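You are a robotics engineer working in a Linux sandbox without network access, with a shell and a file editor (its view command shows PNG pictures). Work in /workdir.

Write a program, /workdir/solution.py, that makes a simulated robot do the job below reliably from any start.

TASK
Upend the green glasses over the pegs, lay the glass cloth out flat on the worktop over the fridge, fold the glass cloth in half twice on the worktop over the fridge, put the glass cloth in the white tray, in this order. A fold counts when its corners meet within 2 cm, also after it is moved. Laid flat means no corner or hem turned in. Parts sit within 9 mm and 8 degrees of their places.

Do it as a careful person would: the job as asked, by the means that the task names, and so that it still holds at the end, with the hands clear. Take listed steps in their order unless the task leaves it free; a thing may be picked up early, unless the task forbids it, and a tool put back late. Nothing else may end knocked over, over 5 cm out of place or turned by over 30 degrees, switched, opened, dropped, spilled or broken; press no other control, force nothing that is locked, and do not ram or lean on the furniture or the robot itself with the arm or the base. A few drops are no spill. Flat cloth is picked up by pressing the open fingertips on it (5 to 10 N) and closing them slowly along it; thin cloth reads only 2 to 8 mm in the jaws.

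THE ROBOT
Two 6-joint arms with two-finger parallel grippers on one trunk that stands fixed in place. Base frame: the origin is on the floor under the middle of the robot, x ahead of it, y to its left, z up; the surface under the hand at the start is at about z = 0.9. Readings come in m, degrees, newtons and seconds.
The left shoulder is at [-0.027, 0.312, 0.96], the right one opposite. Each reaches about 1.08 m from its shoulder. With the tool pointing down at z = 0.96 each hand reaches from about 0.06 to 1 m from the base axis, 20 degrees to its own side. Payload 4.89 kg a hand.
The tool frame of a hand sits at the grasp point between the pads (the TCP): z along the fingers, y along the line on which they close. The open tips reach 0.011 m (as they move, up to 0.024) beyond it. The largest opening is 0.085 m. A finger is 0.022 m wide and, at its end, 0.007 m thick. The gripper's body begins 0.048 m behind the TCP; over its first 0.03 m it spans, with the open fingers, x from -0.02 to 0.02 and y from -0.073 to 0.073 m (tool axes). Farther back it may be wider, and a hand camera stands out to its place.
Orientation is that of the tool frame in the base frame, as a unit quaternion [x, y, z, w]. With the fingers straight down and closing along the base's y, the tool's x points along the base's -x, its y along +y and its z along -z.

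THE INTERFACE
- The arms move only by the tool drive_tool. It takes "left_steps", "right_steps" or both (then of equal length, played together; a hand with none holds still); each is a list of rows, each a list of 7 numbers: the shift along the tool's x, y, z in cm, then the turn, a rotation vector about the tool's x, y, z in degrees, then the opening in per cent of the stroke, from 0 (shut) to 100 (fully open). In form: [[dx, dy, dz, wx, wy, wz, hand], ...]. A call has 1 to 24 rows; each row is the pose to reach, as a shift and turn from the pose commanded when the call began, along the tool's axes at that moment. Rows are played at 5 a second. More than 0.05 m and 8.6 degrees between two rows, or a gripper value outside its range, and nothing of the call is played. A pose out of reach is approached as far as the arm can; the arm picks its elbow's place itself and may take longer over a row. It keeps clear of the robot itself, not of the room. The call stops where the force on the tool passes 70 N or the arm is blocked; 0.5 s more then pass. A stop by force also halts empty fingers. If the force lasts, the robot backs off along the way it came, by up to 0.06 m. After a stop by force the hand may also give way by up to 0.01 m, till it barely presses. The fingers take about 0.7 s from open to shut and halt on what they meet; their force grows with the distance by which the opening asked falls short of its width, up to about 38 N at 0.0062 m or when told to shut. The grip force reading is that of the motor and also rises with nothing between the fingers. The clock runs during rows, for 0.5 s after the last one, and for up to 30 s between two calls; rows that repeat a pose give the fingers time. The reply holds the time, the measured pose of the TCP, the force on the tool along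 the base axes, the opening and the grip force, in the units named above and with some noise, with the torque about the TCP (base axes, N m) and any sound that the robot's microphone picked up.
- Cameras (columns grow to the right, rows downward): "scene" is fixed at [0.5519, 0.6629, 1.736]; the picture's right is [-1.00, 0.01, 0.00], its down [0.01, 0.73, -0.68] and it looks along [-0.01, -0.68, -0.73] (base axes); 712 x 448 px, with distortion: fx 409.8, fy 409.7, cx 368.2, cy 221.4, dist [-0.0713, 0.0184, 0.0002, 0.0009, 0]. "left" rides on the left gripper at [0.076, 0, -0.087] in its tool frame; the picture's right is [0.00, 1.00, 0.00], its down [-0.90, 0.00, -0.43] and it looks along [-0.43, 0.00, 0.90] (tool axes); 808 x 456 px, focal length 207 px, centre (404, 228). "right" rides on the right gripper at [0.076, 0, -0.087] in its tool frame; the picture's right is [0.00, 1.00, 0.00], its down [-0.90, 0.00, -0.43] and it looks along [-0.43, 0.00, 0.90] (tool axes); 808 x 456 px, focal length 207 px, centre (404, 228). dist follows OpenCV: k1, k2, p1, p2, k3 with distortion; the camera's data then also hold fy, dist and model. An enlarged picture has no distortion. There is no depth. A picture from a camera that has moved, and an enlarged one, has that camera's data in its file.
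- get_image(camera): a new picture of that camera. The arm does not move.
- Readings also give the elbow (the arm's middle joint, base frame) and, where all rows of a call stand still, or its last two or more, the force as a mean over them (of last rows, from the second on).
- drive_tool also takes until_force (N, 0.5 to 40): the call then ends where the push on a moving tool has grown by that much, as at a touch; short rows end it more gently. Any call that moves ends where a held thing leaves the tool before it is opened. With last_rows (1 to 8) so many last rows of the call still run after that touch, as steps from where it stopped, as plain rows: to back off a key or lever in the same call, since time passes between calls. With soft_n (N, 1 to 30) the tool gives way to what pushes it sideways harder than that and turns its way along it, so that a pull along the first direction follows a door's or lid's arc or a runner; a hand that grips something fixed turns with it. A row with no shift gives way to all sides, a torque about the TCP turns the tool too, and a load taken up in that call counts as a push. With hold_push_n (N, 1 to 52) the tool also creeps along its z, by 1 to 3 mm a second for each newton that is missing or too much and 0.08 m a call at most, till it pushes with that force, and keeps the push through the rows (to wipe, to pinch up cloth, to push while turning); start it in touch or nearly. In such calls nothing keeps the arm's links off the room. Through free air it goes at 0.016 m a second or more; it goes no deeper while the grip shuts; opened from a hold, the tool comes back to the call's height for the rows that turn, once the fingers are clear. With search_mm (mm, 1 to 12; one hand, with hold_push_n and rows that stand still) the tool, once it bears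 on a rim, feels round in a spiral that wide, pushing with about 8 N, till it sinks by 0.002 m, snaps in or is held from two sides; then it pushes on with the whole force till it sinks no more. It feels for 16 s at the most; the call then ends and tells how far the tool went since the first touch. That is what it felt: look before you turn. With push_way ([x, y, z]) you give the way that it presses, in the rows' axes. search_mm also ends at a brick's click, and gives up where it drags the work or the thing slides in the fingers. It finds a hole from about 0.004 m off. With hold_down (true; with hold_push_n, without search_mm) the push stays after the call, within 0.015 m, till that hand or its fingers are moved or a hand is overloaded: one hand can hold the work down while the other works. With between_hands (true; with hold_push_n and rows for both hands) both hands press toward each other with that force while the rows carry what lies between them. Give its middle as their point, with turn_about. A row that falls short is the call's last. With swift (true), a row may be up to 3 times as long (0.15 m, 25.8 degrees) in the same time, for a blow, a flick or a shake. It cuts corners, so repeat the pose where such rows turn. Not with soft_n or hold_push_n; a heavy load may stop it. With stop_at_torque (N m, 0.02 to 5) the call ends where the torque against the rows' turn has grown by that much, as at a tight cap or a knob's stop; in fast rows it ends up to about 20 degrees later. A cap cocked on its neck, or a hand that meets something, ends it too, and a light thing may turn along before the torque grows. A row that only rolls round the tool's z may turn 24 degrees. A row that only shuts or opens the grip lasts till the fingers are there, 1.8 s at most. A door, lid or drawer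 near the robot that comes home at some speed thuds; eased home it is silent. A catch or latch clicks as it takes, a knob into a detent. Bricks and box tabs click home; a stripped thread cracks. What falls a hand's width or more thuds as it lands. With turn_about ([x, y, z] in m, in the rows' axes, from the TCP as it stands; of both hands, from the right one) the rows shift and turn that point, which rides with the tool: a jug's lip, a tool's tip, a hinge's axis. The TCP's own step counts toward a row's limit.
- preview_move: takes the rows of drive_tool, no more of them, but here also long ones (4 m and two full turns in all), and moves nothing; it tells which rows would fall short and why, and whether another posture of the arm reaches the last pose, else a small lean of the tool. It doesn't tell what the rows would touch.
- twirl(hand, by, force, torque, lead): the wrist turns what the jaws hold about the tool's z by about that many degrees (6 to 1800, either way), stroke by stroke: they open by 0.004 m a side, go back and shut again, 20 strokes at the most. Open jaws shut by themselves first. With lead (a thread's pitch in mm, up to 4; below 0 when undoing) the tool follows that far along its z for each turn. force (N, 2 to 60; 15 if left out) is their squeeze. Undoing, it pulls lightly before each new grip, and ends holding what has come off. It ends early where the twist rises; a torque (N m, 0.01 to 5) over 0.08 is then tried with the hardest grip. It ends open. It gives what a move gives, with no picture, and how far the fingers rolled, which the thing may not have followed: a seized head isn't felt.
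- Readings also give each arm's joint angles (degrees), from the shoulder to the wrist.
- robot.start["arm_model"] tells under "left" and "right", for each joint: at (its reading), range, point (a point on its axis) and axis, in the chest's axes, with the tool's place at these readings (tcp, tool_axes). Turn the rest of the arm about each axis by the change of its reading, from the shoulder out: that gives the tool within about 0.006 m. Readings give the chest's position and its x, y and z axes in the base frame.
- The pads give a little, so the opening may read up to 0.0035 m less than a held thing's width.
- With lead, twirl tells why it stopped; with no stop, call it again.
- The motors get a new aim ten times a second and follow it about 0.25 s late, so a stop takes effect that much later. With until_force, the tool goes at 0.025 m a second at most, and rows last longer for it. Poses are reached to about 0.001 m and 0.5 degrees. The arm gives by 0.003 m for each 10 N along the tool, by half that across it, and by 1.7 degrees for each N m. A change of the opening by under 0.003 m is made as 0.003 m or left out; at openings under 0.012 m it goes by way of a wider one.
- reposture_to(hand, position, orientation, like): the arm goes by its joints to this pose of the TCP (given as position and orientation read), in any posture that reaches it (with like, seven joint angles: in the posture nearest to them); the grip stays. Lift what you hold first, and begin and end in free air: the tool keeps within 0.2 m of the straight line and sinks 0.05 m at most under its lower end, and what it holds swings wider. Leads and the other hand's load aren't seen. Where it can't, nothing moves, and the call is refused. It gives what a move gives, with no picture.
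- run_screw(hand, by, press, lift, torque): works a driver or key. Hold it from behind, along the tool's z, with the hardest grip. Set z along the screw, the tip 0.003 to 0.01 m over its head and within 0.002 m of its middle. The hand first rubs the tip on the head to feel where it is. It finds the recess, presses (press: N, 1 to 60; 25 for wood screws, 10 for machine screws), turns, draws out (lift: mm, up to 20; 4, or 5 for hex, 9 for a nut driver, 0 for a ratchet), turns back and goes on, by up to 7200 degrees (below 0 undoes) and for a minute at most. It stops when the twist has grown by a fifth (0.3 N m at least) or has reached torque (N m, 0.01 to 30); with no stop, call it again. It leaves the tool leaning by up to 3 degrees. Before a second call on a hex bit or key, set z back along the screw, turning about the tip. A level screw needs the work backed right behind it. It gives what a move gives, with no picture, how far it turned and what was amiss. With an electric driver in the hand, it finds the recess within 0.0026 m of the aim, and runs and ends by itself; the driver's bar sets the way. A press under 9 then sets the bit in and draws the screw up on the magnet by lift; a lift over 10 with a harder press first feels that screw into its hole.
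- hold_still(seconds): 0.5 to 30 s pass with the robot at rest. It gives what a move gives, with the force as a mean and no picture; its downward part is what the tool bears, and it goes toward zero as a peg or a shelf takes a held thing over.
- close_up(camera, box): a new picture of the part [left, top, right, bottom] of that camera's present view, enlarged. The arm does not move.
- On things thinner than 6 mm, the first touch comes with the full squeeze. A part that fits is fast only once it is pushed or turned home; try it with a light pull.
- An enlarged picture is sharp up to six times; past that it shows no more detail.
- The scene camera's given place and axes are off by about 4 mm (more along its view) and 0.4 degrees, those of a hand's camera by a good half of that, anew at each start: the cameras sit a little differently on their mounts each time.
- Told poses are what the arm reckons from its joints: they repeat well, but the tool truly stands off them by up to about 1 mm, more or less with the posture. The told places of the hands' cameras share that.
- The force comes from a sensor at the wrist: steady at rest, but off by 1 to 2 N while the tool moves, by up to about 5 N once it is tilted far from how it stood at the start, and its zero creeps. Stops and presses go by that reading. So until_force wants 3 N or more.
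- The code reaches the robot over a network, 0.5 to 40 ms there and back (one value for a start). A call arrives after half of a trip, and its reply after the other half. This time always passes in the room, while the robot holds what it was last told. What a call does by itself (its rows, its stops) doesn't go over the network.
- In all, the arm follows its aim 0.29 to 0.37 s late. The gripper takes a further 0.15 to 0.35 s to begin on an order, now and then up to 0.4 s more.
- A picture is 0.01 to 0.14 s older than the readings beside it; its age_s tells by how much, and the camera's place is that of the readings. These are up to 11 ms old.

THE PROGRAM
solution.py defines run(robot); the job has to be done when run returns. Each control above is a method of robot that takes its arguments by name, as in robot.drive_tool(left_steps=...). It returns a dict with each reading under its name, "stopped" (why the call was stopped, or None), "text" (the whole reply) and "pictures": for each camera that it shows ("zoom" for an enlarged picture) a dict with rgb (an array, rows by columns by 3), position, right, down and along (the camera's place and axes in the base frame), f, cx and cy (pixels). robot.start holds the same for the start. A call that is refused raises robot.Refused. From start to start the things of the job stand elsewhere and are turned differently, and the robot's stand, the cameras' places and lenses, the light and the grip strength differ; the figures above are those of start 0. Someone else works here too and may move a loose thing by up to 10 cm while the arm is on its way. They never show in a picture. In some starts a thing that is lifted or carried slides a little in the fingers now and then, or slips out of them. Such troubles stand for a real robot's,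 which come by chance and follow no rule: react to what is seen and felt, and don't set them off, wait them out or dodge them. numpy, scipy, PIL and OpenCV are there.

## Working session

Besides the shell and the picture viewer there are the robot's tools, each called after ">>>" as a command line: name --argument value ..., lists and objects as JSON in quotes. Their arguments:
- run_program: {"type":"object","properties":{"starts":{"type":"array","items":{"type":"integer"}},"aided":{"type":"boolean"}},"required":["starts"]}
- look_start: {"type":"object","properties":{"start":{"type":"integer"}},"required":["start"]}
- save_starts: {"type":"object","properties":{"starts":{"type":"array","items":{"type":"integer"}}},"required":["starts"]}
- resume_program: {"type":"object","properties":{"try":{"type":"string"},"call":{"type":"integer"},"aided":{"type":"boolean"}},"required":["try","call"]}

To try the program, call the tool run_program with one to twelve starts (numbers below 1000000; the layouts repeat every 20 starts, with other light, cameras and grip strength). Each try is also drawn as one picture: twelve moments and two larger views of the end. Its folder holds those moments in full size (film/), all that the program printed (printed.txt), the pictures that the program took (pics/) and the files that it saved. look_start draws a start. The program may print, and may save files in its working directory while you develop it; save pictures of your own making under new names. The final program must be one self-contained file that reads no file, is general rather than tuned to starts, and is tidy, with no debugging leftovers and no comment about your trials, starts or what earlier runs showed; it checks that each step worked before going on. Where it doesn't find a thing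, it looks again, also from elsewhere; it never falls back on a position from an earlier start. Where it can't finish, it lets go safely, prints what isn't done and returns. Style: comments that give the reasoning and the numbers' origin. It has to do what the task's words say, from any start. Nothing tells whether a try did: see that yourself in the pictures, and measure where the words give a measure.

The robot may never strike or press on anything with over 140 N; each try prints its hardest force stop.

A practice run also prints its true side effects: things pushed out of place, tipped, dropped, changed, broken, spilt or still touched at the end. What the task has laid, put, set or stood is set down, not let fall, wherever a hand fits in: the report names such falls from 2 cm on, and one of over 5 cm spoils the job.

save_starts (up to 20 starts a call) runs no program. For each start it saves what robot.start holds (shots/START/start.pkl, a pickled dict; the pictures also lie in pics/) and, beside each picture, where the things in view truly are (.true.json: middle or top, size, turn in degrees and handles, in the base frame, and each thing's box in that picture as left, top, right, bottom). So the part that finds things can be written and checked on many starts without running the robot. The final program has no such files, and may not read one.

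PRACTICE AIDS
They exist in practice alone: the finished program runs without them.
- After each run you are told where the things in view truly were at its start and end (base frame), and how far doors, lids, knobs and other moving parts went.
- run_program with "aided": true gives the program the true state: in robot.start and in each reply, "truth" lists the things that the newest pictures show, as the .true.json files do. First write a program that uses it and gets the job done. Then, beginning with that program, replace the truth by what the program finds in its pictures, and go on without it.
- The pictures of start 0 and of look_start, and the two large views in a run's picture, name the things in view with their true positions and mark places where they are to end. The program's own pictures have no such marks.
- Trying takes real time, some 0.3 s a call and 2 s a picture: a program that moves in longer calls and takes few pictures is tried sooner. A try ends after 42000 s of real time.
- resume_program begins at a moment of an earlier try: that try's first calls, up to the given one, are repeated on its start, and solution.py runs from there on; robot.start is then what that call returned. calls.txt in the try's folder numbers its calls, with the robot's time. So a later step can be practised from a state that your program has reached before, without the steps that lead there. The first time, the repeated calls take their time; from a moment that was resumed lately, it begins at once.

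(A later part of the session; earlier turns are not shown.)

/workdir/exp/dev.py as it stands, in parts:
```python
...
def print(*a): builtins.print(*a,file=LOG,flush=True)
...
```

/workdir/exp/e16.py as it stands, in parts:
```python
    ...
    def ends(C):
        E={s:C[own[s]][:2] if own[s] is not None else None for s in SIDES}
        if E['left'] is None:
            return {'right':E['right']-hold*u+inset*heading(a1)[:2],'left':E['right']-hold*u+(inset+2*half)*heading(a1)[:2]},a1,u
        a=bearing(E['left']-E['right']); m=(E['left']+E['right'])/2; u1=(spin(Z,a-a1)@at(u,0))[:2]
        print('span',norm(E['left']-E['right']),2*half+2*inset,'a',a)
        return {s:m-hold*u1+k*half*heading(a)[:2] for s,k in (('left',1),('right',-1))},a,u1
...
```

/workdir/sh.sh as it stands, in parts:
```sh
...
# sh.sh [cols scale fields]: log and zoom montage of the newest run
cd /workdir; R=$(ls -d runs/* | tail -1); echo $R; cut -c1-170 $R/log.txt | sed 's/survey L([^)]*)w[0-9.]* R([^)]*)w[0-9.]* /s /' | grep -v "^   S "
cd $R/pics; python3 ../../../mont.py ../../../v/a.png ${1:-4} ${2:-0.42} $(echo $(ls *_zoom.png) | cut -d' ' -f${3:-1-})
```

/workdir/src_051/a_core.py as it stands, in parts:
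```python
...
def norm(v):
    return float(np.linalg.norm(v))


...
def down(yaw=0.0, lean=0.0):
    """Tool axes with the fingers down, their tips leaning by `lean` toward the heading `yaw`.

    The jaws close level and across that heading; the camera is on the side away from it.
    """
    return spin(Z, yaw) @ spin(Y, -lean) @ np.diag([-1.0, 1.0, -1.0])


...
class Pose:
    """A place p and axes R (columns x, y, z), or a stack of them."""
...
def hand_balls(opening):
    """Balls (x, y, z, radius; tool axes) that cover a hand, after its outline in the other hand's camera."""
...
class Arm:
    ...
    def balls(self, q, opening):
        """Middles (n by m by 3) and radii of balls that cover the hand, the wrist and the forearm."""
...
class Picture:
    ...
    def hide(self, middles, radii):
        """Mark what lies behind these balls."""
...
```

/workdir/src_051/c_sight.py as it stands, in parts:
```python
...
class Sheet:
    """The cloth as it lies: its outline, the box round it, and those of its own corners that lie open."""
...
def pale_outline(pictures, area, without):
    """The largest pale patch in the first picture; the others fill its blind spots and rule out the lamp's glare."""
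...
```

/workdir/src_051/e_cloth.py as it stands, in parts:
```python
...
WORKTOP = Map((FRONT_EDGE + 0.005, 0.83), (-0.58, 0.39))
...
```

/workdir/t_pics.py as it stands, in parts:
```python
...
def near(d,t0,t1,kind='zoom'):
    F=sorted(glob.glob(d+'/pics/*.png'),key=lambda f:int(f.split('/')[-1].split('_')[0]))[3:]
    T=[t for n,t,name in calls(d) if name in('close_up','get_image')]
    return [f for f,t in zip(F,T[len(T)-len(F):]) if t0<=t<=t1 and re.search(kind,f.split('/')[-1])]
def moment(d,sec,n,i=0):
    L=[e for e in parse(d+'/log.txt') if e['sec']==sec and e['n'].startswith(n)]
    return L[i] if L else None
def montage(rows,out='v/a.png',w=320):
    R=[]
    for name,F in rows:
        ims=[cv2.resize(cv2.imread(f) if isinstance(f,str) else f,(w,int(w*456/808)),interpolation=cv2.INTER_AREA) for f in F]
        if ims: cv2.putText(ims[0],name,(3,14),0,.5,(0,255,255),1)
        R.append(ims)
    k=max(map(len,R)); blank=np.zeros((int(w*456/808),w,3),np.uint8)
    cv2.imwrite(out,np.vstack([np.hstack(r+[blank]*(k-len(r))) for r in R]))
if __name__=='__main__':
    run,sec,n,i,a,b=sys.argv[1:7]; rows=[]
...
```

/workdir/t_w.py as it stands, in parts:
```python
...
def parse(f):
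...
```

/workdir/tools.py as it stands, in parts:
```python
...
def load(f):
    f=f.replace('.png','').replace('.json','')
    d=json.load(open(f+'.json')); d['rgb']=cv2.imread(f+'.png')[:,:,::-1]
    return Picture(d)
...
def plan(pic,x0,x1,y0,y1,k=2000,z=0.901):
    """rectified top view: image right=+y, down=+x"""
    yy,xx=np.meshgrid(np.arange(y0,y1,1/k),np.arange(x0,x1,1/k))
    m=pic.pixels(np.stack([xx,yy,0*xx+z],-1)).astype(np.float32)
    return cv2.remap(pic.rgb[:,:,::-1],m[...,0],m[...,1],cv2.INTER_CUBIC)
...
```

View /workdir/v/a.png

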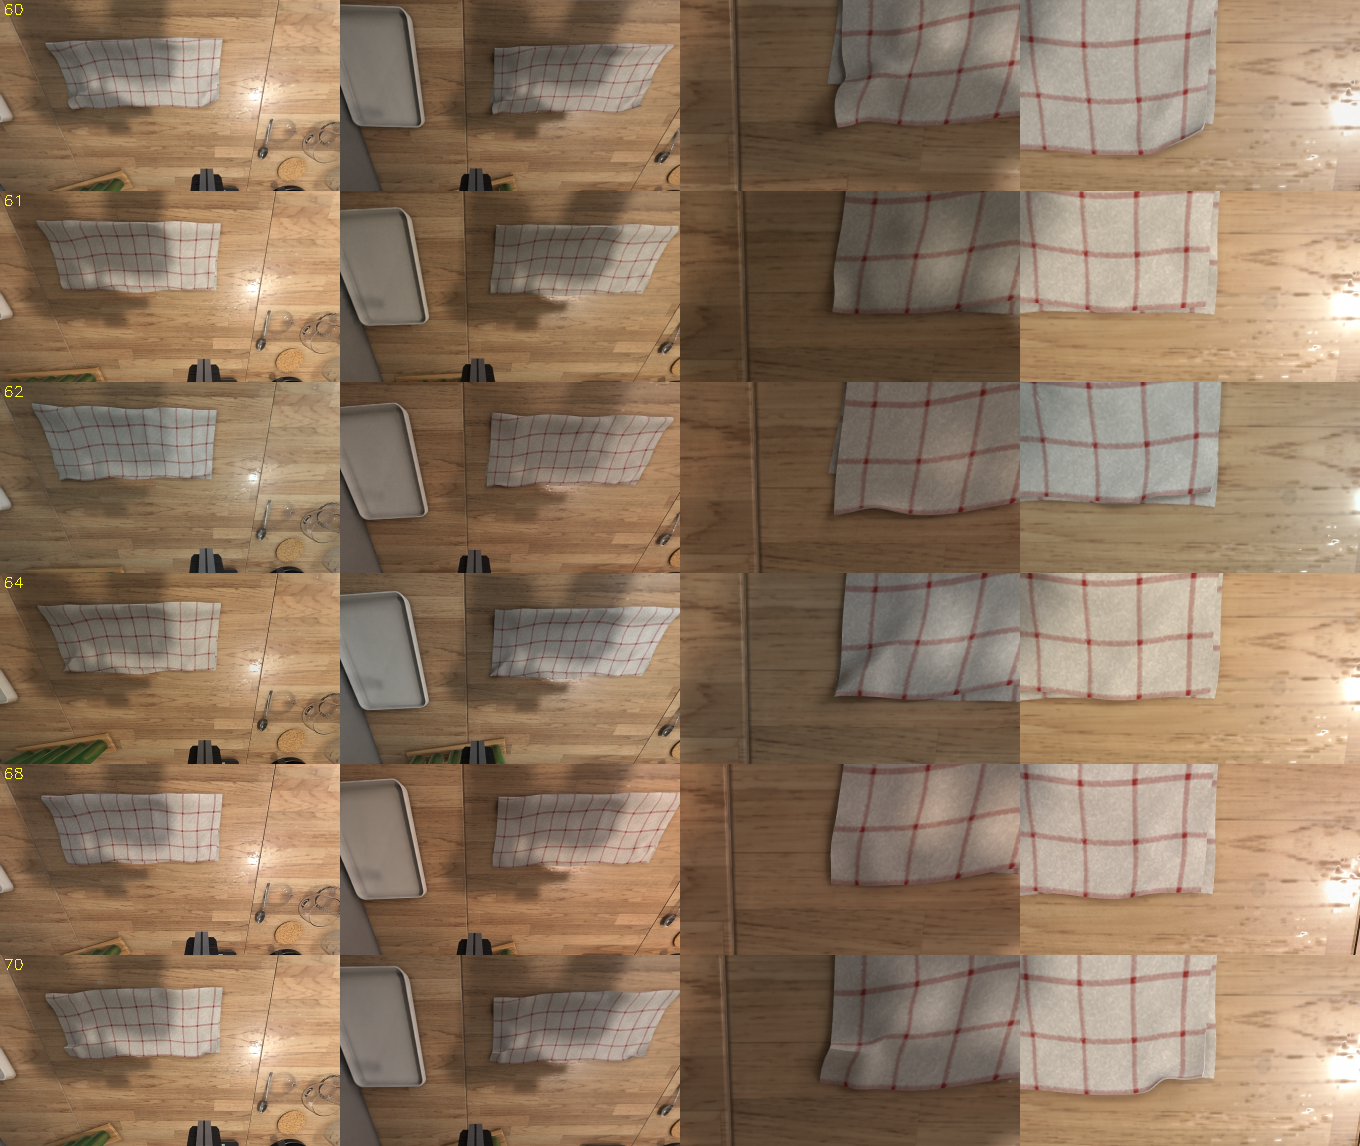

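```bash
cd /workdir && cat > t_w3.py <<'EOF'
# pair offsets in the packet's frame: a = toward the open long hems, b = toward the open short hems (mm)
from t_w import *
def row(d):
    P=parse(d+'/log.txt'); g=lambda sec,n,i=0:(lambda L:L[i] if L and -len(L)<=i<len(L) else None)([e for e in P if e['sec']==sec and e['n'].startswith(n)])
    e=g('fold1','edge',-1)
    if not e or not g('fold1','released'): return
    top=np.argsort(e['C'][:,0])[:2]; TL,TR=top[np.argsort(-e['C'][top,1])]; BL,BR=3-TL,3-TR
    out=[]
    for name,m,a,bl,br in (('f1',g('fold1','survey'),(1,0),(0,1),(0,-1)),('turn',g('fold1','survey',1),(0,-1),(1,0),(-1,0)),('scoop',g('fold2','scooped'),(0,-1),(1,0),(-1,0)),('apex',g('fold2','apex'),(0,-1),(1,0),None),('down',g('fold2','down'),(0,-1),(1,0),(1,0)),('f2',g('fold2','survey'),(0,-1),(1,0),(1,0)),('turn',g('tray','survey'),(0,1),(-1,0),(-1,0)),('scoop',g('tray','scooped'),(0,1),(-1,0),(-1,0)),('laid',g('tray','laid'),(0,1),(-1,0),(-1,0)),('end',g('tray','end'),(0,1),(-1,0),(-1,0))):
        if not m or m['C'] is None: continue
        C=m['C']; f=lambda i,j,b:f"{(C[i]-C[j])[:2]@a:3d},{(C[i]-C[j])[:2]@b if b else C[i,2]-C[j,2]:3d}"
        if len(sys.argv)>2 and name not in sys.argv[2].split(','): continue
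        s=f"{name} L{f(TL,BL,bl)} R{f(TR,BR,br)}"
        if br==bl: s+=f" RL{f(TR,TL,bl)} max {max(np.linalg.norm(C[i]-C[j]) for i in range(4) for j in range(i)):.0f}"
        out.append(s)
    print(d[-2:],' | '.join(out))
for d in sorted(glob.glob(f'runs/{int(sys.argv[1]):03d}_*')): row(d)
EOF
python3 t_w3.py 51 | sed 's/  */ /g'
```

```text
60 f1 L 3,-11 R 31, -8 | turn L 3,-10 R 29, -3
61 f1 L -6, -7 R 10, 1 | turn L -6, -7 R 11, 1 | scoop L -3,-11 R 16,-20 | apex L -3,-12 R155, 91 | down L -3,-11 R153, 83 RL -1, -9 max 188 | f2 L -3,-11 R158,124 RL 4, 33 max 201 | turn L -3,-11 R155,122 RL 5, 31 max 197 | scoop L -3, -4 R155, 94 RL 3, 23 max 181 | laid L 24,-12 R168, 81 RL 56, 33 max 187 | end L 24,-12 R167, 97 RL 52, 47 max 196
62 f1 L-11, -4 R 30, -5 | turn L-11, -4 R 31, -6 | scoop L-11, -5 R 33, 1 | apex L-11, -6 R 30, -4 | down L-11, -5 R 31, 3 RL 15, -3 max 43 | f2 L-11, -5 R 30, -4 RL 20, 4 max 30 | turn L-10, -3 R 31, -3 RL 18, 4 max 31 | scoop L -8, -2 R 32, -3 RL 19, 3 max 33 | laid L -9, -1 R 32, -3 RL 20, 0 max 35 | end L-13, 3 R 29, -3 RL 21, -1 max 30
63 f1 L -9,-10 R 12, 4 | turn L -9,-10 R 11, 5 | scoop L -9,-11 R 14, 2 | apex L -9,-11 R 13, 5 | down L -9, -9 R 14, 2 RL 8, -4 max 34 | f2 L -8, -9 R 11, 10 RL 6, 13 max 16 | turn L -9, -9 R 12, 9 RL 6, 13 max 17 | scoop L -8, -4 R 9, 3 RL 7, 6 max 16 | laid L -9, -2 R 10, 1 RL 10, 3 max 15 | end L -6, -8 R 8, 6 RL 5, 13 max 14
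64 f1 L -5, -4 R 2, 2 | turn L -5, -4 R 3, 3
65 f1 L -7,-13 R 10, 5 | turn L -6,-13 R 10, 5 | scoop L -6,-15 R 11, 4 | apex L -6,-14 R 11, 8 | down L -7,-12 R 10, 5 RL 3, -4 max 34 | f2 L -6,-12 R 11, 9 RL 4, 9 max 18 | turn L -6,-11 R 11, 9 RL 2, 11 max 18 | scoop L -5, -4 R 10, 3 RL 2, 6 max 14 | laid L -6, -1 R 11, 2 RL 5, 3 max 14 | end L -5, -7 R 9, 13 RL -1, 10 max 19
66 f1 L 8,-19 R 1, 14 | turn L 8,-18 R 2, 12 | scoop L 9,-19 R 2, 9 | apex L 10,-19 R 3, 16 | down L 9,-18 R 3, 10 RL -4, 6 max 31 | f2 L 8,-19 R -1, 20 RL-11, 27 max 31 | turn L 7,-18 R 0, 19 RL-11, 28 max 31 | scoop L 6,-11 R -1, 12 RL-11, 21 max 34 | laid L 2, -6 R 1, 6 RL -5, 11 max 34 | end L 4,-16 R -7, 23 RL-13, 28 max 31
67 f1 L -5, -4 R 8, -1 | turn L -6, -3 R 7, -1 | scoop L -3, -7 R 14, 11 | apex L -4, -7 R 22, 19 | down L -4, -8 R 22, 12 RL -1, 11 max 47 | f2 L -3, -8 R 25, 13 RL 4, 32 max 32 | turn L -3, -7 R 25, 12 RL 5, 31 max 31 | scoop L -4, -3 R 22, 6 RL 6, 24 max 35 | laid L 22, -7 R 25, 1 RL100, 47 max 131 | end L 21, -7 R 24, 8 RL 96, 71 max 133
68 f1 L -1,-10 R 16, 2 | turn L -1,-10 R 16, 2 | scoop L -1,-11 R 17, 3 | apex L -2,-11 R 17, 7 | down L -2, -9 R 17, 4 RL 1, -5 max 34 | f2 L -1, -8 R 19, 8 RL 2, 6 max 22 | turn L -2, -8 R 19, 8 RL 1, 9 max 23 | scoop L -2, -3 R 18, 0 RL 0, 4 max 22 | laid L -1, -2 R 22, 0 RL 6, 1 max 22 | end L -3, -3 R 26, -2 RL 6, 4 max 26
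70 f1 L -3,-11 R 9, 6 | turn L -3,-11 R 14, 5 | scoop L -4,-11 R 20, 5 | apex L -4,-12 R 20, 8 | down L 7, -7 R 20, 3 RL 1, -5 max 33 | f2 L 7, -7 R 24, 8 RL 4, 12 max 25 | turn L 7, -8 R 24, 9 RL 3, 14 max 26 | scoop L 6, -1 R 23, 5 RL 2, 10 max 24 | laid L 6, -1 R 24, 2 RL 6, 6 max 24 | end L 4, -1 R 18, 13 RL 3, 15 max 23
71 f1 L -1, -7 R 17, 2 | turn L -1, -7 R 18, 3 | scoop L -1, -8 R 22, 2 | apex L -1, -8 R 21, 4 | down L 0, -7 R 22, 2 RL 2,-11 max 37 | f2 L -1, -7 R 22, 6 RL 3, 5 max 23 | turn L -1, -7 R 23, 6 RL 3, 6 max 25 | scoop L -1, -2 R 23, 3 RL 5, 4 max 23 | laid L -1, -2 R 23, -2 RL 7, 0 max 23 | end L -2, 0 R 24, 1 RL 6, -1 max 24
```

```bash
cd /workdir && python3 - <<'EOF'
from t_pics import *
rows=[]
for s in (60,64,61,67,63,65):
    d=f'runs/051_start{s}'; e=moment(d,'fold2','shoved',0)
    F=near(d,e['t']+.5,e['t']+5); e=moment(d,'fold2','shoved',1)
    if e: F+=near(d,e['t']+.5,e['t']+5)
    rows.append((str(s),F))
montage(rows,w=360)
EOF
```

```text
Traceback (most recent call last):
  File "<stdin>", line 5, in <module>
  File "/workdir/t_pics.py", line 11, in moment
    return L[i] if L else None
           ~^^^
IndexError: list index out of range
```

View /workdir/v/a.png

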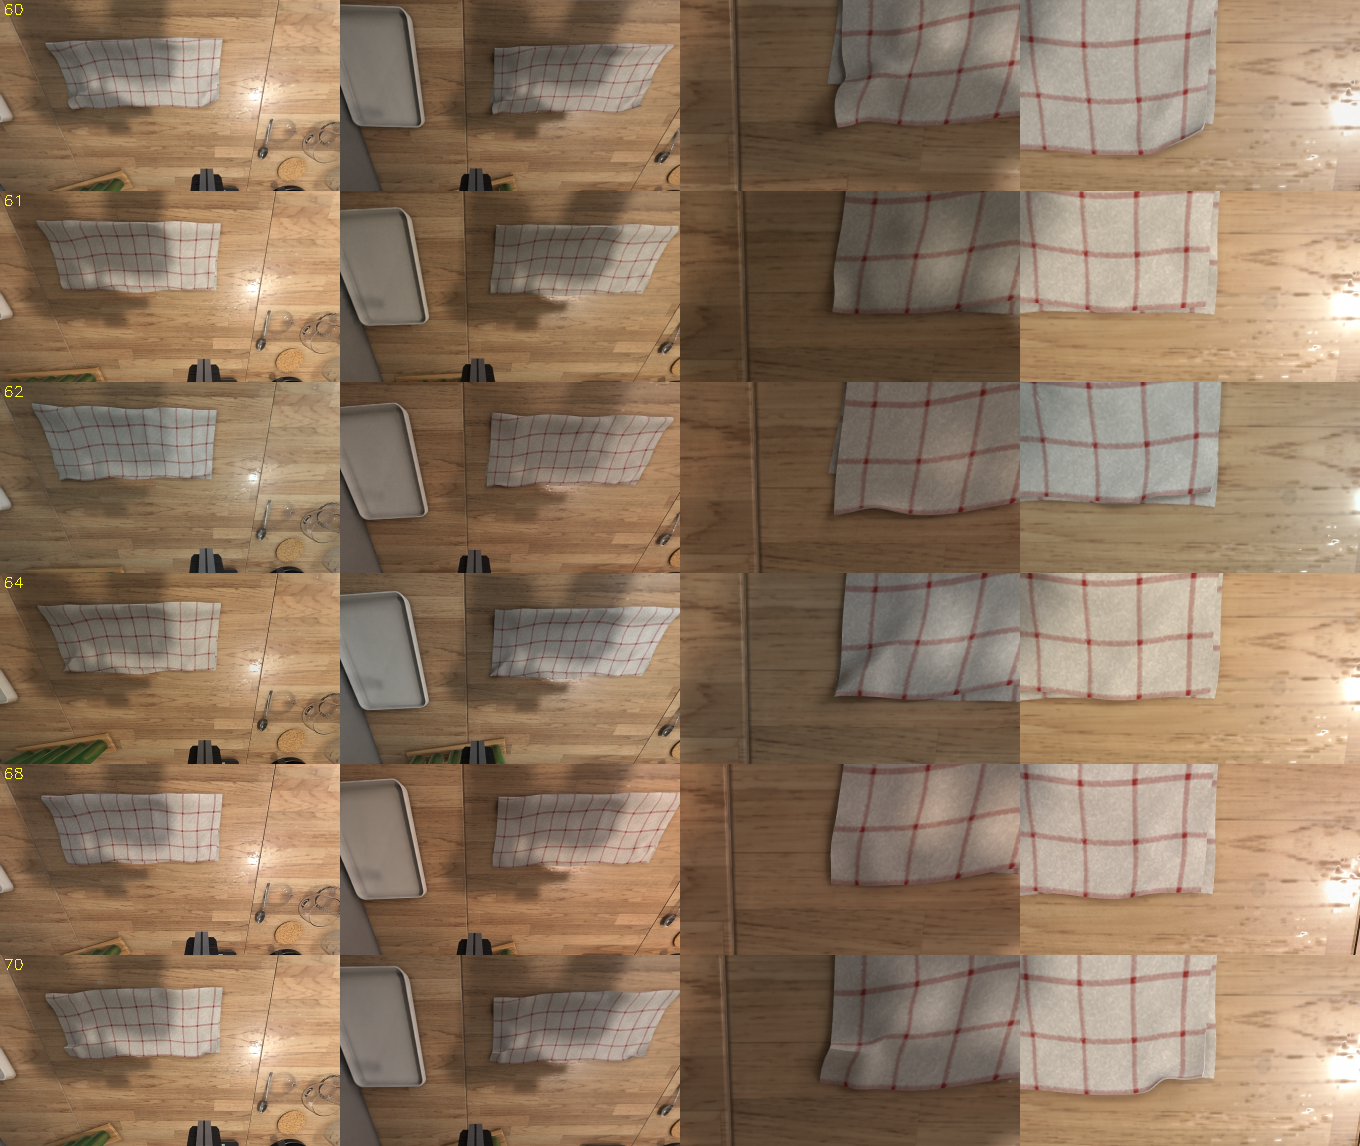

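```bash
cd /workdir && sed -i 's/return L\[i\] if L else None/return L[i] if -len(L)<=i<len(L) else None/' t_pics.py && python3 - <<'EOF'
from t_pics import *
rows=[]
for s in (60,64,61,67,63):
    d=f'runs/051_start{s}'; e=moment(d,'fold2','shoved',0)
    F=near(d,e['t']+.5,e['t']+6); e=moment(d,'fold2','shoved',1)
    if e: F+=near(d,e['t']+.5,e['t']+6)
    rows.append((str(s),F))
montage(rows,w=360)
EOF
```

```text
(no output)
```

View /workdir/v/a.png

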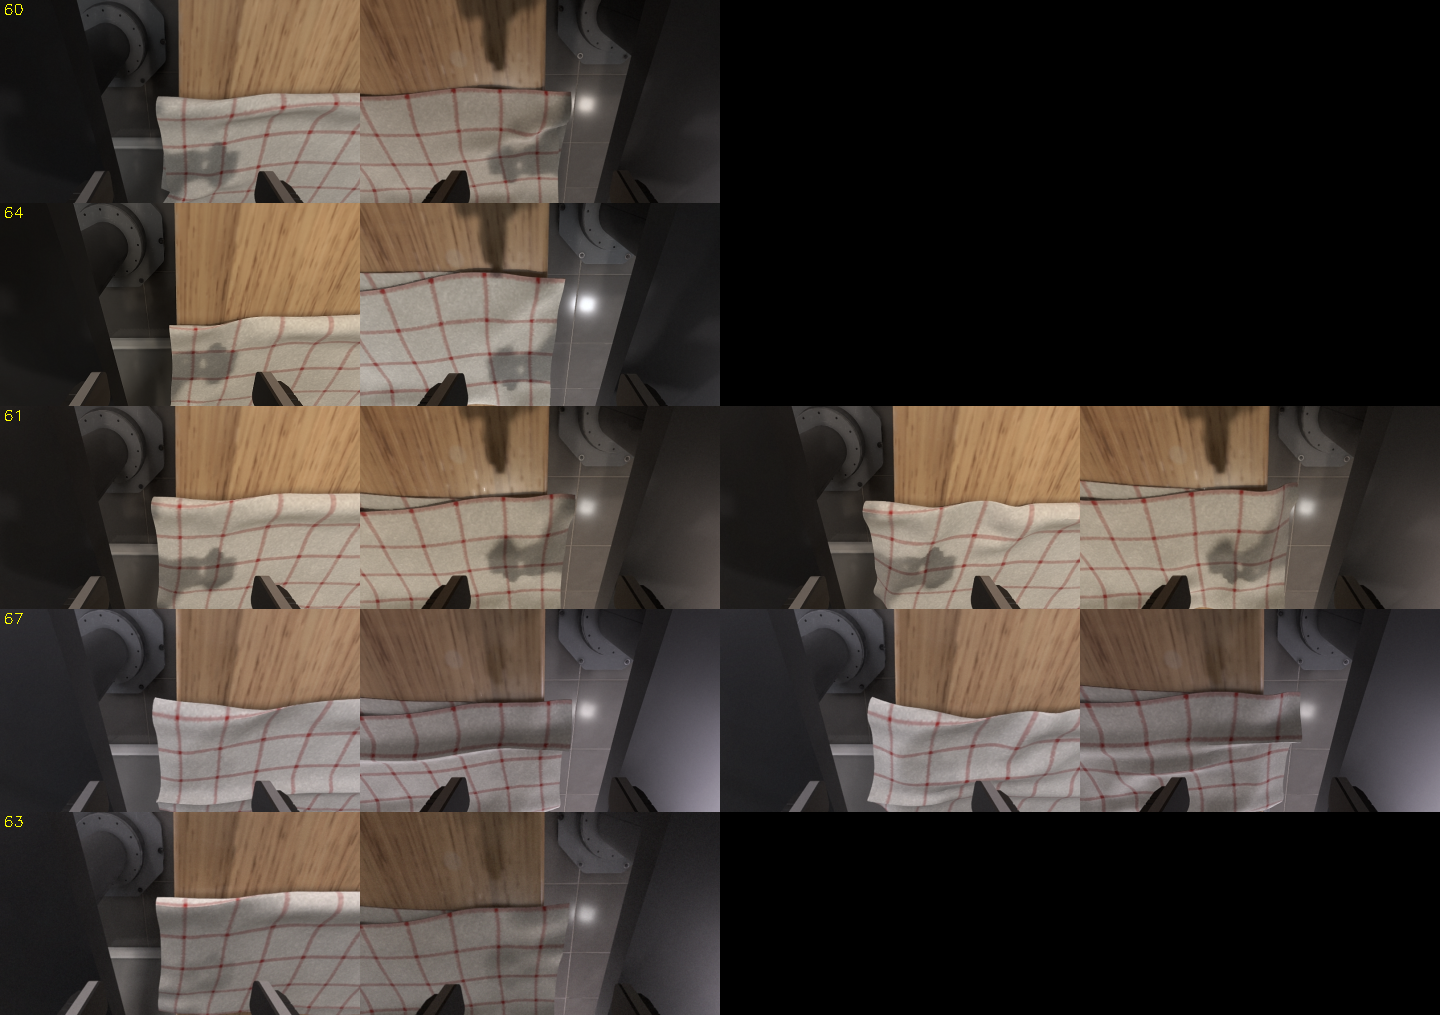

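```bash
cd /workdir && cat > t_w4.py <<'EOF'
from t_pics import *
from t_v import load,plan,pale_outline,WORKTOP,Sheet,Map,hand_balls,Pose,down
def sheet_at(d,e):
    a,b=[load(f) for f in near(d,e['t']-1.2,e['t']+.6)[:2]]
    for p in (a,b):
        R=down(); h=Pose(p.p-R@np.array([.076,0,-.087]),R); balls=hand_balls(0); p.hide(h.p+balls[:,:3]@h.R.T,balls[:,3]+.006)
    return Sheet(pale_outline([a,b],WORKTOP,WORKTOP.xy[...,1]<-.33),[a,b])
if __name__=='__main__':
  ims=[]
  for d in sorted(glob.glob(f'runs/{int(sys.argv[1]):03d}_*')):
    e=moment(d,'fold1','survey'); D=moment(d,'fold1','down'); A=moment(d,'fold1','apex')
    if not e: continue
    S=sheet_at(d,e); o=S.outline; C=e['C']
    ys=np.linspace(S.ends[1].p[1]+.015,S.ends[0].p[1]-.015,5)
    print(d[-2:],'crease',[round(1000*o[np.abs(o[:,1]-y)<.003,0].min()) for y in ys],'hem',[round(1000*o[np.abs(o[:,1]-y)<.003,0].max()) for y in ys],'B',C[3,0],C[2,0],'T',C[0,0],C[1,0],'apexB',A['C'][3,0],A['C'][2,0],'hands',D['R'][0],D['L'][0],'shift y',D['L'][1]-A['L'][1])
    a,b=S.pictures; im=np.hstack([plan(b,.34,.58,-.23,.03,k=1300),plan(a,.34,.58,.03,.29,k=1300)]); cv2.putText(im,d[-2:],(3,14),0,.5,(0,255,255),1); ims.append(im)
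  ims+=[ims[0]*0]*(len(ims)%2)
  cv2.imwrite('v/a.png',np.vstack([np.hstack(ims[i:i+2]) for i in range(0,min(8,len(ims)),2)]))
EOF
python3 t_w4.py 51
```

```text
60 crease [392, 388, 384, 382, 383] hem [554, 551, 548, 547, 534] B 521 524 T 552 527 apexB 525 519 hands 500 500 shift y 15
61 crease [368, 367, 368, 366, 369] hem [524, 524, 531, 523, 524] B 512 524 T 522 518 apexB 519 521 hands 495 496 shift y 8
62 crease [356, 360, 364, 362, 365] hem [520, 518, 520, 516, 518] B 498 523 T 528 512 apexB 508 522 hands 489 491 shift y 5
63 crease [385, 378, 375, 370, 370] hem [541, 534, 538, 528, 528] B 532 528 T 544 519 apexB 534 523 hands 510 495 shift y 17
64 crease [374, 371, 369, 365, 366] hem [525, 527, 530, 520, 520] B 523 524 T 525 519 apexB 524 523 hands 499 498 shift y 7
65 crease [380, 377, 376, 372, 372] hem [537, 535, 541, 530, 528] B 528 531 T 538 524 apexB 532 526 hands 507 504 shift y 13
66 crease [369, 371, 371, 373, 373] hem [524, 528, 532, 530, 521] B 519 519 T 520 527 apexB 521 520 hands 495 500 shift y 1
67 crease [377, 372, 372, 367, 367] hem [528, 527, 532, 524, 523] B 517 523 T 525 518 apexB 519 520 hands 494 498 shift y 11
68 crease [371, 368, 369, 367, 367] hem [531, 523, 529, 520, 517] B 515 519 T 531 518 apexB 523 517 hands 506 488 shift y 11
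70 crease [383, 377, 373, 374, 371] hem [534, 536, 532, 531, 522] B 529 525 T 538 522 apexB 533 520 hands 514 501 shift y 18
71 crease [379, 372, 371, 367, 365] hem [537, 530, 531, 522, 521] B 524 522 T 541 521 apexB 529 518 hands 502 495 shift y 18
```

View /workdir/v/a.png

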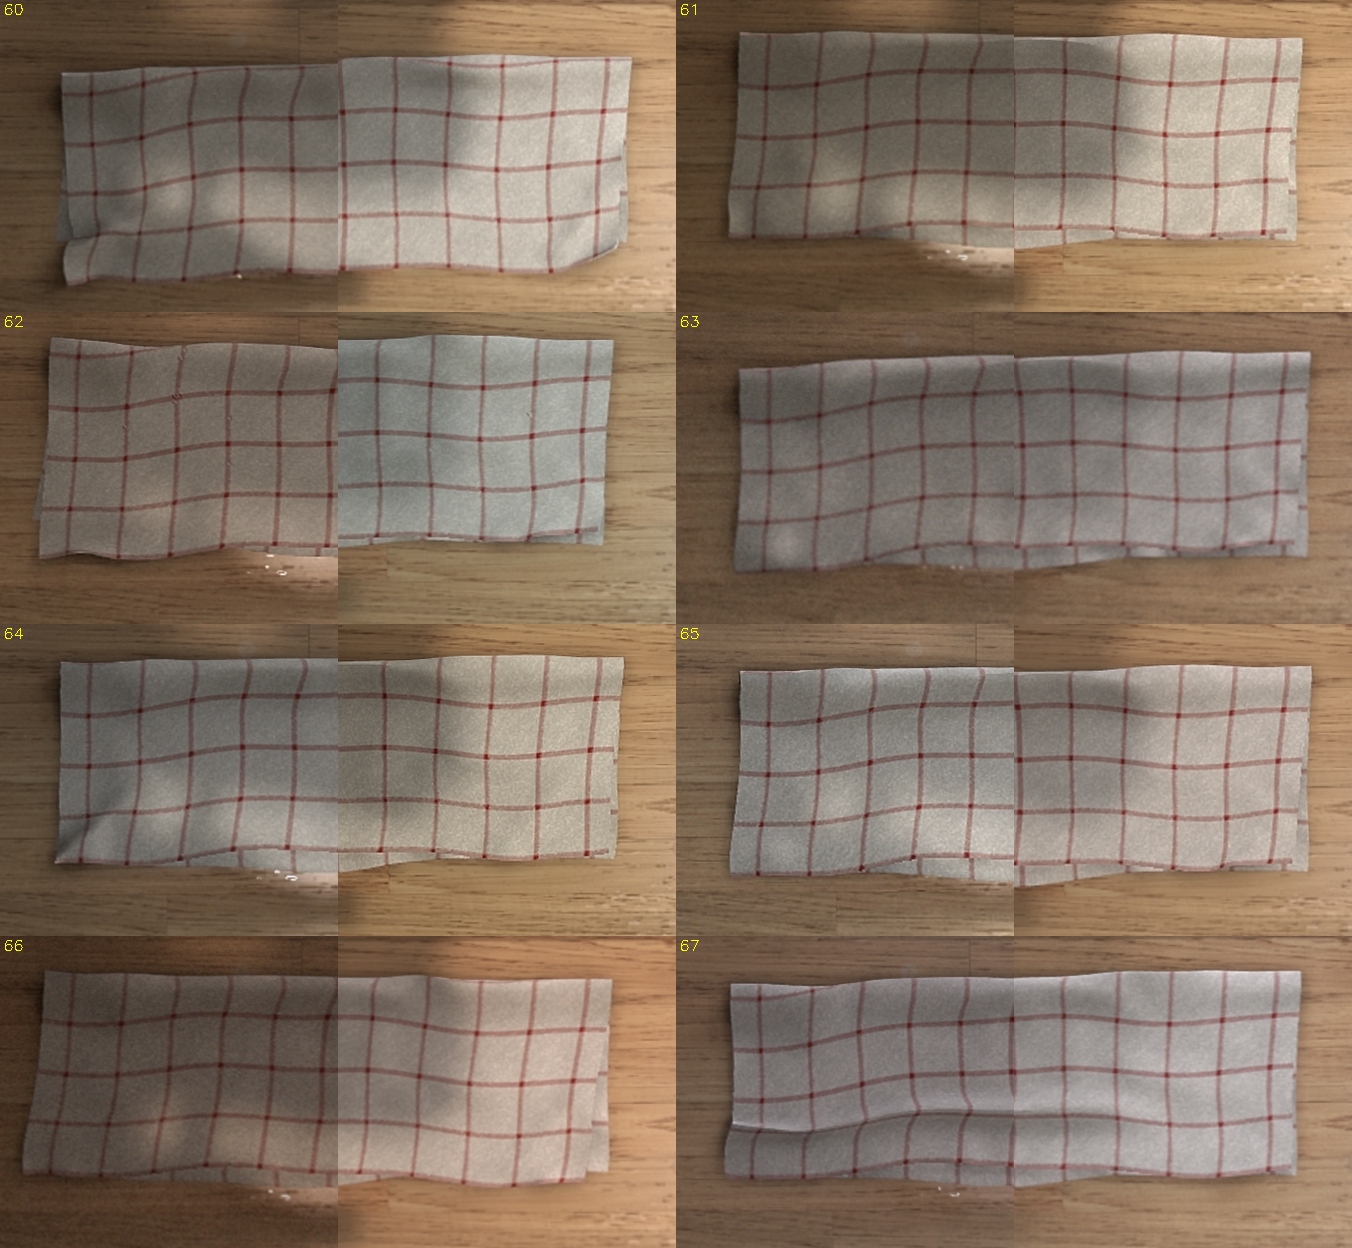

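```bash
cd /workdir && for s in 60 64 63; do sed -n '/== fold1/,$p' runs/051_start$s/log.txt | grep "   S \|shoved" | tail -n +3 | head -4 | cut -c1-150; done; echo; sed -n '/== flat/,$p' runs/051_start69/log.txt | cut -c1-160 | sed 's/survey L([^)]*)w[0-9.]* R([^)]*)w[0-9.]* /s /' | head -42; echo;  sed -n '/== flat/,/laid/p' runs/051_start60/log.txt | cut -c1-160 | sed 's/survey L([^)]*)w[0-9.]* R([^)]*)w[0-9.]* /s /' | grep -v dent
```

```text
525 shoved L(690,61,2)w86.6 R(378,59,2)w85.5 T 0.53 (314,-19,10) (739,1,21) (749,4,1) (311,9,1) 
   S 0.496 (158,433,156,449)
539 shoved L(368,59,2)w85.5 R(450,-300,276)w0.0 T 0.53 (278,-22,5) (705,-3,21) (715,0,1) (276,10,-7) 
457 shoved L(685,61,2)w85.7 R(378,60,2)w86.0 T 0.5 (308,-14,17) (741,-12,3) (744,-17,1) (311,-12,1) 
   S 0.477 (159,436,164,454) (304,-6)37L90 (740,-15)130S89 (756,144)-136L0
471 shoved L(369,58,1)w85.7 R(449,-301,270)w0.0 T 0.51 (285,-35,8) (723,-12,3) (728,-16,1) (290,-32,1) 
472 shoved L(692,62,1)w86.5 R(378,59,1)w86.0 T 0.51 (317,-23,1) (744,-6,4) (754,-14,1) (321,-11,1) 
   S 0.486 (151,436,159,446) (313,-22)41L91 (752,-17)135S87 (316,129)-38S60
488 shoved L(369,61,2)w85.5 R(450,-299,276)w0.0 T 0.52 (278,-13,-3) (709,0,4) (719,-9,1) (282,-1,-2) 
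   S 0.248 (151,221,155,213) (573,151)-136S90

== flat
   S 0.253 (133,221,159,229) (368,-347)38L33 (589,-358)135S89
411 s T 0.28 (364,-347,1) (594,-361,3) (588,-199,1) (357,-215,1) 
   dent 5 -19
   S 0.436 (174,262,201,272) (430,-311)87L98 (634,-148)156S88
424 s T 0.46 (433,-311,1) (638,-146,3) (637,-48,2) (365,-172,1) 
   dent 38 -55
   option False (0, 180) 40 0.096
   tip (634,-148) (633,-144)
   tip (430,-311) (434,-311)
437 pinched L(597,-128,2)w2.9 R(437,-269,1)w1.6 T 0.45 (434,-282,1) (616,-139,3) (639,-45,2) (366,-173,1) 
   span 0.355 [ 0.2 -1.8 -0.1] [-0.2  2.2  0. ]
450 hang L(499,240,360)w2.9 R(500,-120,361)w1.6 T 0.16 (475,-140,334) (507,246,340) (478,323,127) (485,-107,83) 
   mishap the cloth is not in the fingers
   S 0.334 (229,276,168,163) (373,-175)10L91 (508,11)-82S106
463 s T 0.35 (534,-261,312) (436,-167,2) (511,17,1) (492,-255,52) 
   dent 8 -28
   S 0.346 (224,233,97,268) (356,-91)22L87 (507,-174)54L40 (441,120)-72S99
477 s T 0.37 (395,-45,21) (412,-74,2) (443,123,1) (508,-173,1) 
   dent 3 -42
   option True (0, 0) 109 0.096
   tip (441,120) (443,117)
   tip (507,-174) (444,-129)
   mishap a corner of the cloth is not where it was
   S 0.346 (225,230,99,268) (356,-91)21L76 (507,-174)55L39 (442,119)-72S99
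490 s T 0.37 (395,-45,21) (412,-74,2) (443,123,1) (508,-173,1) 
   dent 3 -42
   option True (0, 0) 109 0.096
   tip (442,119) (444,117)
   tip (507,-174) (444,-129)
   mishap a corner of the cloth is not where it was
   S 0.346 (225,235,94,270) (355,-91)21L80 (507,-175)55L40 (442,120)-72S99
503 s T 0.37 (395,-45,21) (412,-74,2) (443,123,1) (508,-173,1) 
   dent 4 -43
   option True (0, 0) 69 0.065
   tip (442,119) (440,121)
   tip (357,-90) (362,-86)
519 pinched L(450,96,1)w2.3 R(387,-77,1)w3.6 T 0.29 (391,-48,36) (399,-72,18) (452,90,19) (507,-176,1) 
   span 0.198 [-0.9 -1.8  0.2] [0.4 2.3 0.3]
525 hang L(500,164,356)w2.3 R(500,-41,356)w3.1 T 0.12 (551,56,1) (498,-28,374) (500,155,373) (440,96,1) 
532 laid L(351,200,8)w2.3 R(349,-1,10)w3.6 T 0.37 (616,83,1) (347,11,28) (351,191,26) (638,155,1) 
   S 0.368 (201,312,133,307) (642,73)-147S33 (635,150)-156L63

== flat
   S 0.244 (133,221,153,227) (372,-344)42L32
316 s T 0.28 (364,-347,1) (594,-361,3) (588,-199,1) (357,-215,1) 
   S 0.441 (174,261,207,272) (340,-147)-6S53 (436,-293)86L94 (637,-127)160S90
329 s T 0.47 (435,-299,1) (636,-131,3) (634,-29,2) (367,-161,1) 
   option False (0, 180) 41 0.096
   tip (637,-127) (636,-130)
   tip (436,-293) (436,-297)
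343 pinched L(594,-118,2)w2.2 R(440,-256,2)w0.0 T 0.46 (438,-267,1) (612,-122,2) (638,-25,3) (367,-161,1) 
   tip (436,-297) (435,-298)
356 pinched L(594,-118,2)w2.2 R(438,-257,1)w0.0 T 0.46 (437,-270,1) (612,-122,2) (638,-25,3) (368,-161,1) 
   tip (435,-298) (431,-303)
367 pinched L(594,-118,2)w2.2 R(434,-262,1)w1.1 T 0.46 (432,-274,0) (612,-122,2) (638,-25,3) (368,-161,1) 
   mishap the fingers do not catch the cloth
   S 0.465 (176,349,128,279) (336,-155)-6S59 (428,-303)81L97
379 s T 0.49 (427,-308,1) (626,-126,2) (638,-25,3) (367,-161,1) 
   option False (0, 0) 58 0.094
   tip (624,-1) (636,-24)
   tip (428,-302) (427,-305)
   mishap a corner of the cloth is not where it was
   S 0.465 (174,350,131,277) (336,-154)-6S58 (426,-303)81L99
395 s T 0.49 (427,-308,1) (626,-126,2) (638,-25,3) (367,-161,1) 
   option False (0, 0) 58 0.094
   tip (624,0) (636,-24)
   tip (428,-301) (427,-305)
   mishap a corner of the cloth is not where it was
   S 0.466 (176,349,125,281) (337,-153)-4S62 (427,-303)81L96
410 s T 0.49 (427,-308,1) (626,-126,2) (638,-25,3) (367,-161,1) 
   option False (180, 0) 44 0.066
   tip (626,-120) (626,-122)
   tip (428,-302) (427,-305)
426 pinched L(602,-114,3)w3.0 R(431,-279,1)w2.2 T 0.45 (431,-279,23) (626,-121,1) (646,-18,3) (368,-161,1) 
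   span 0.372 [ 0.1 -1.9  0.3] [ 0.2  1.3 -0.1]
440 hang L(500,249,360)w2.2 R(500,-129,360)w2.2 T 0.15 (501,-129,382) (502,263,358) (503,268,121) (509,-123,111) 
447 laid L(350,246,9)w3.3 R(351,-126,7)w2.2 T 0.73 (351,-126,29) (347,254,8) (553,314,1) (590,-122,1) 
```

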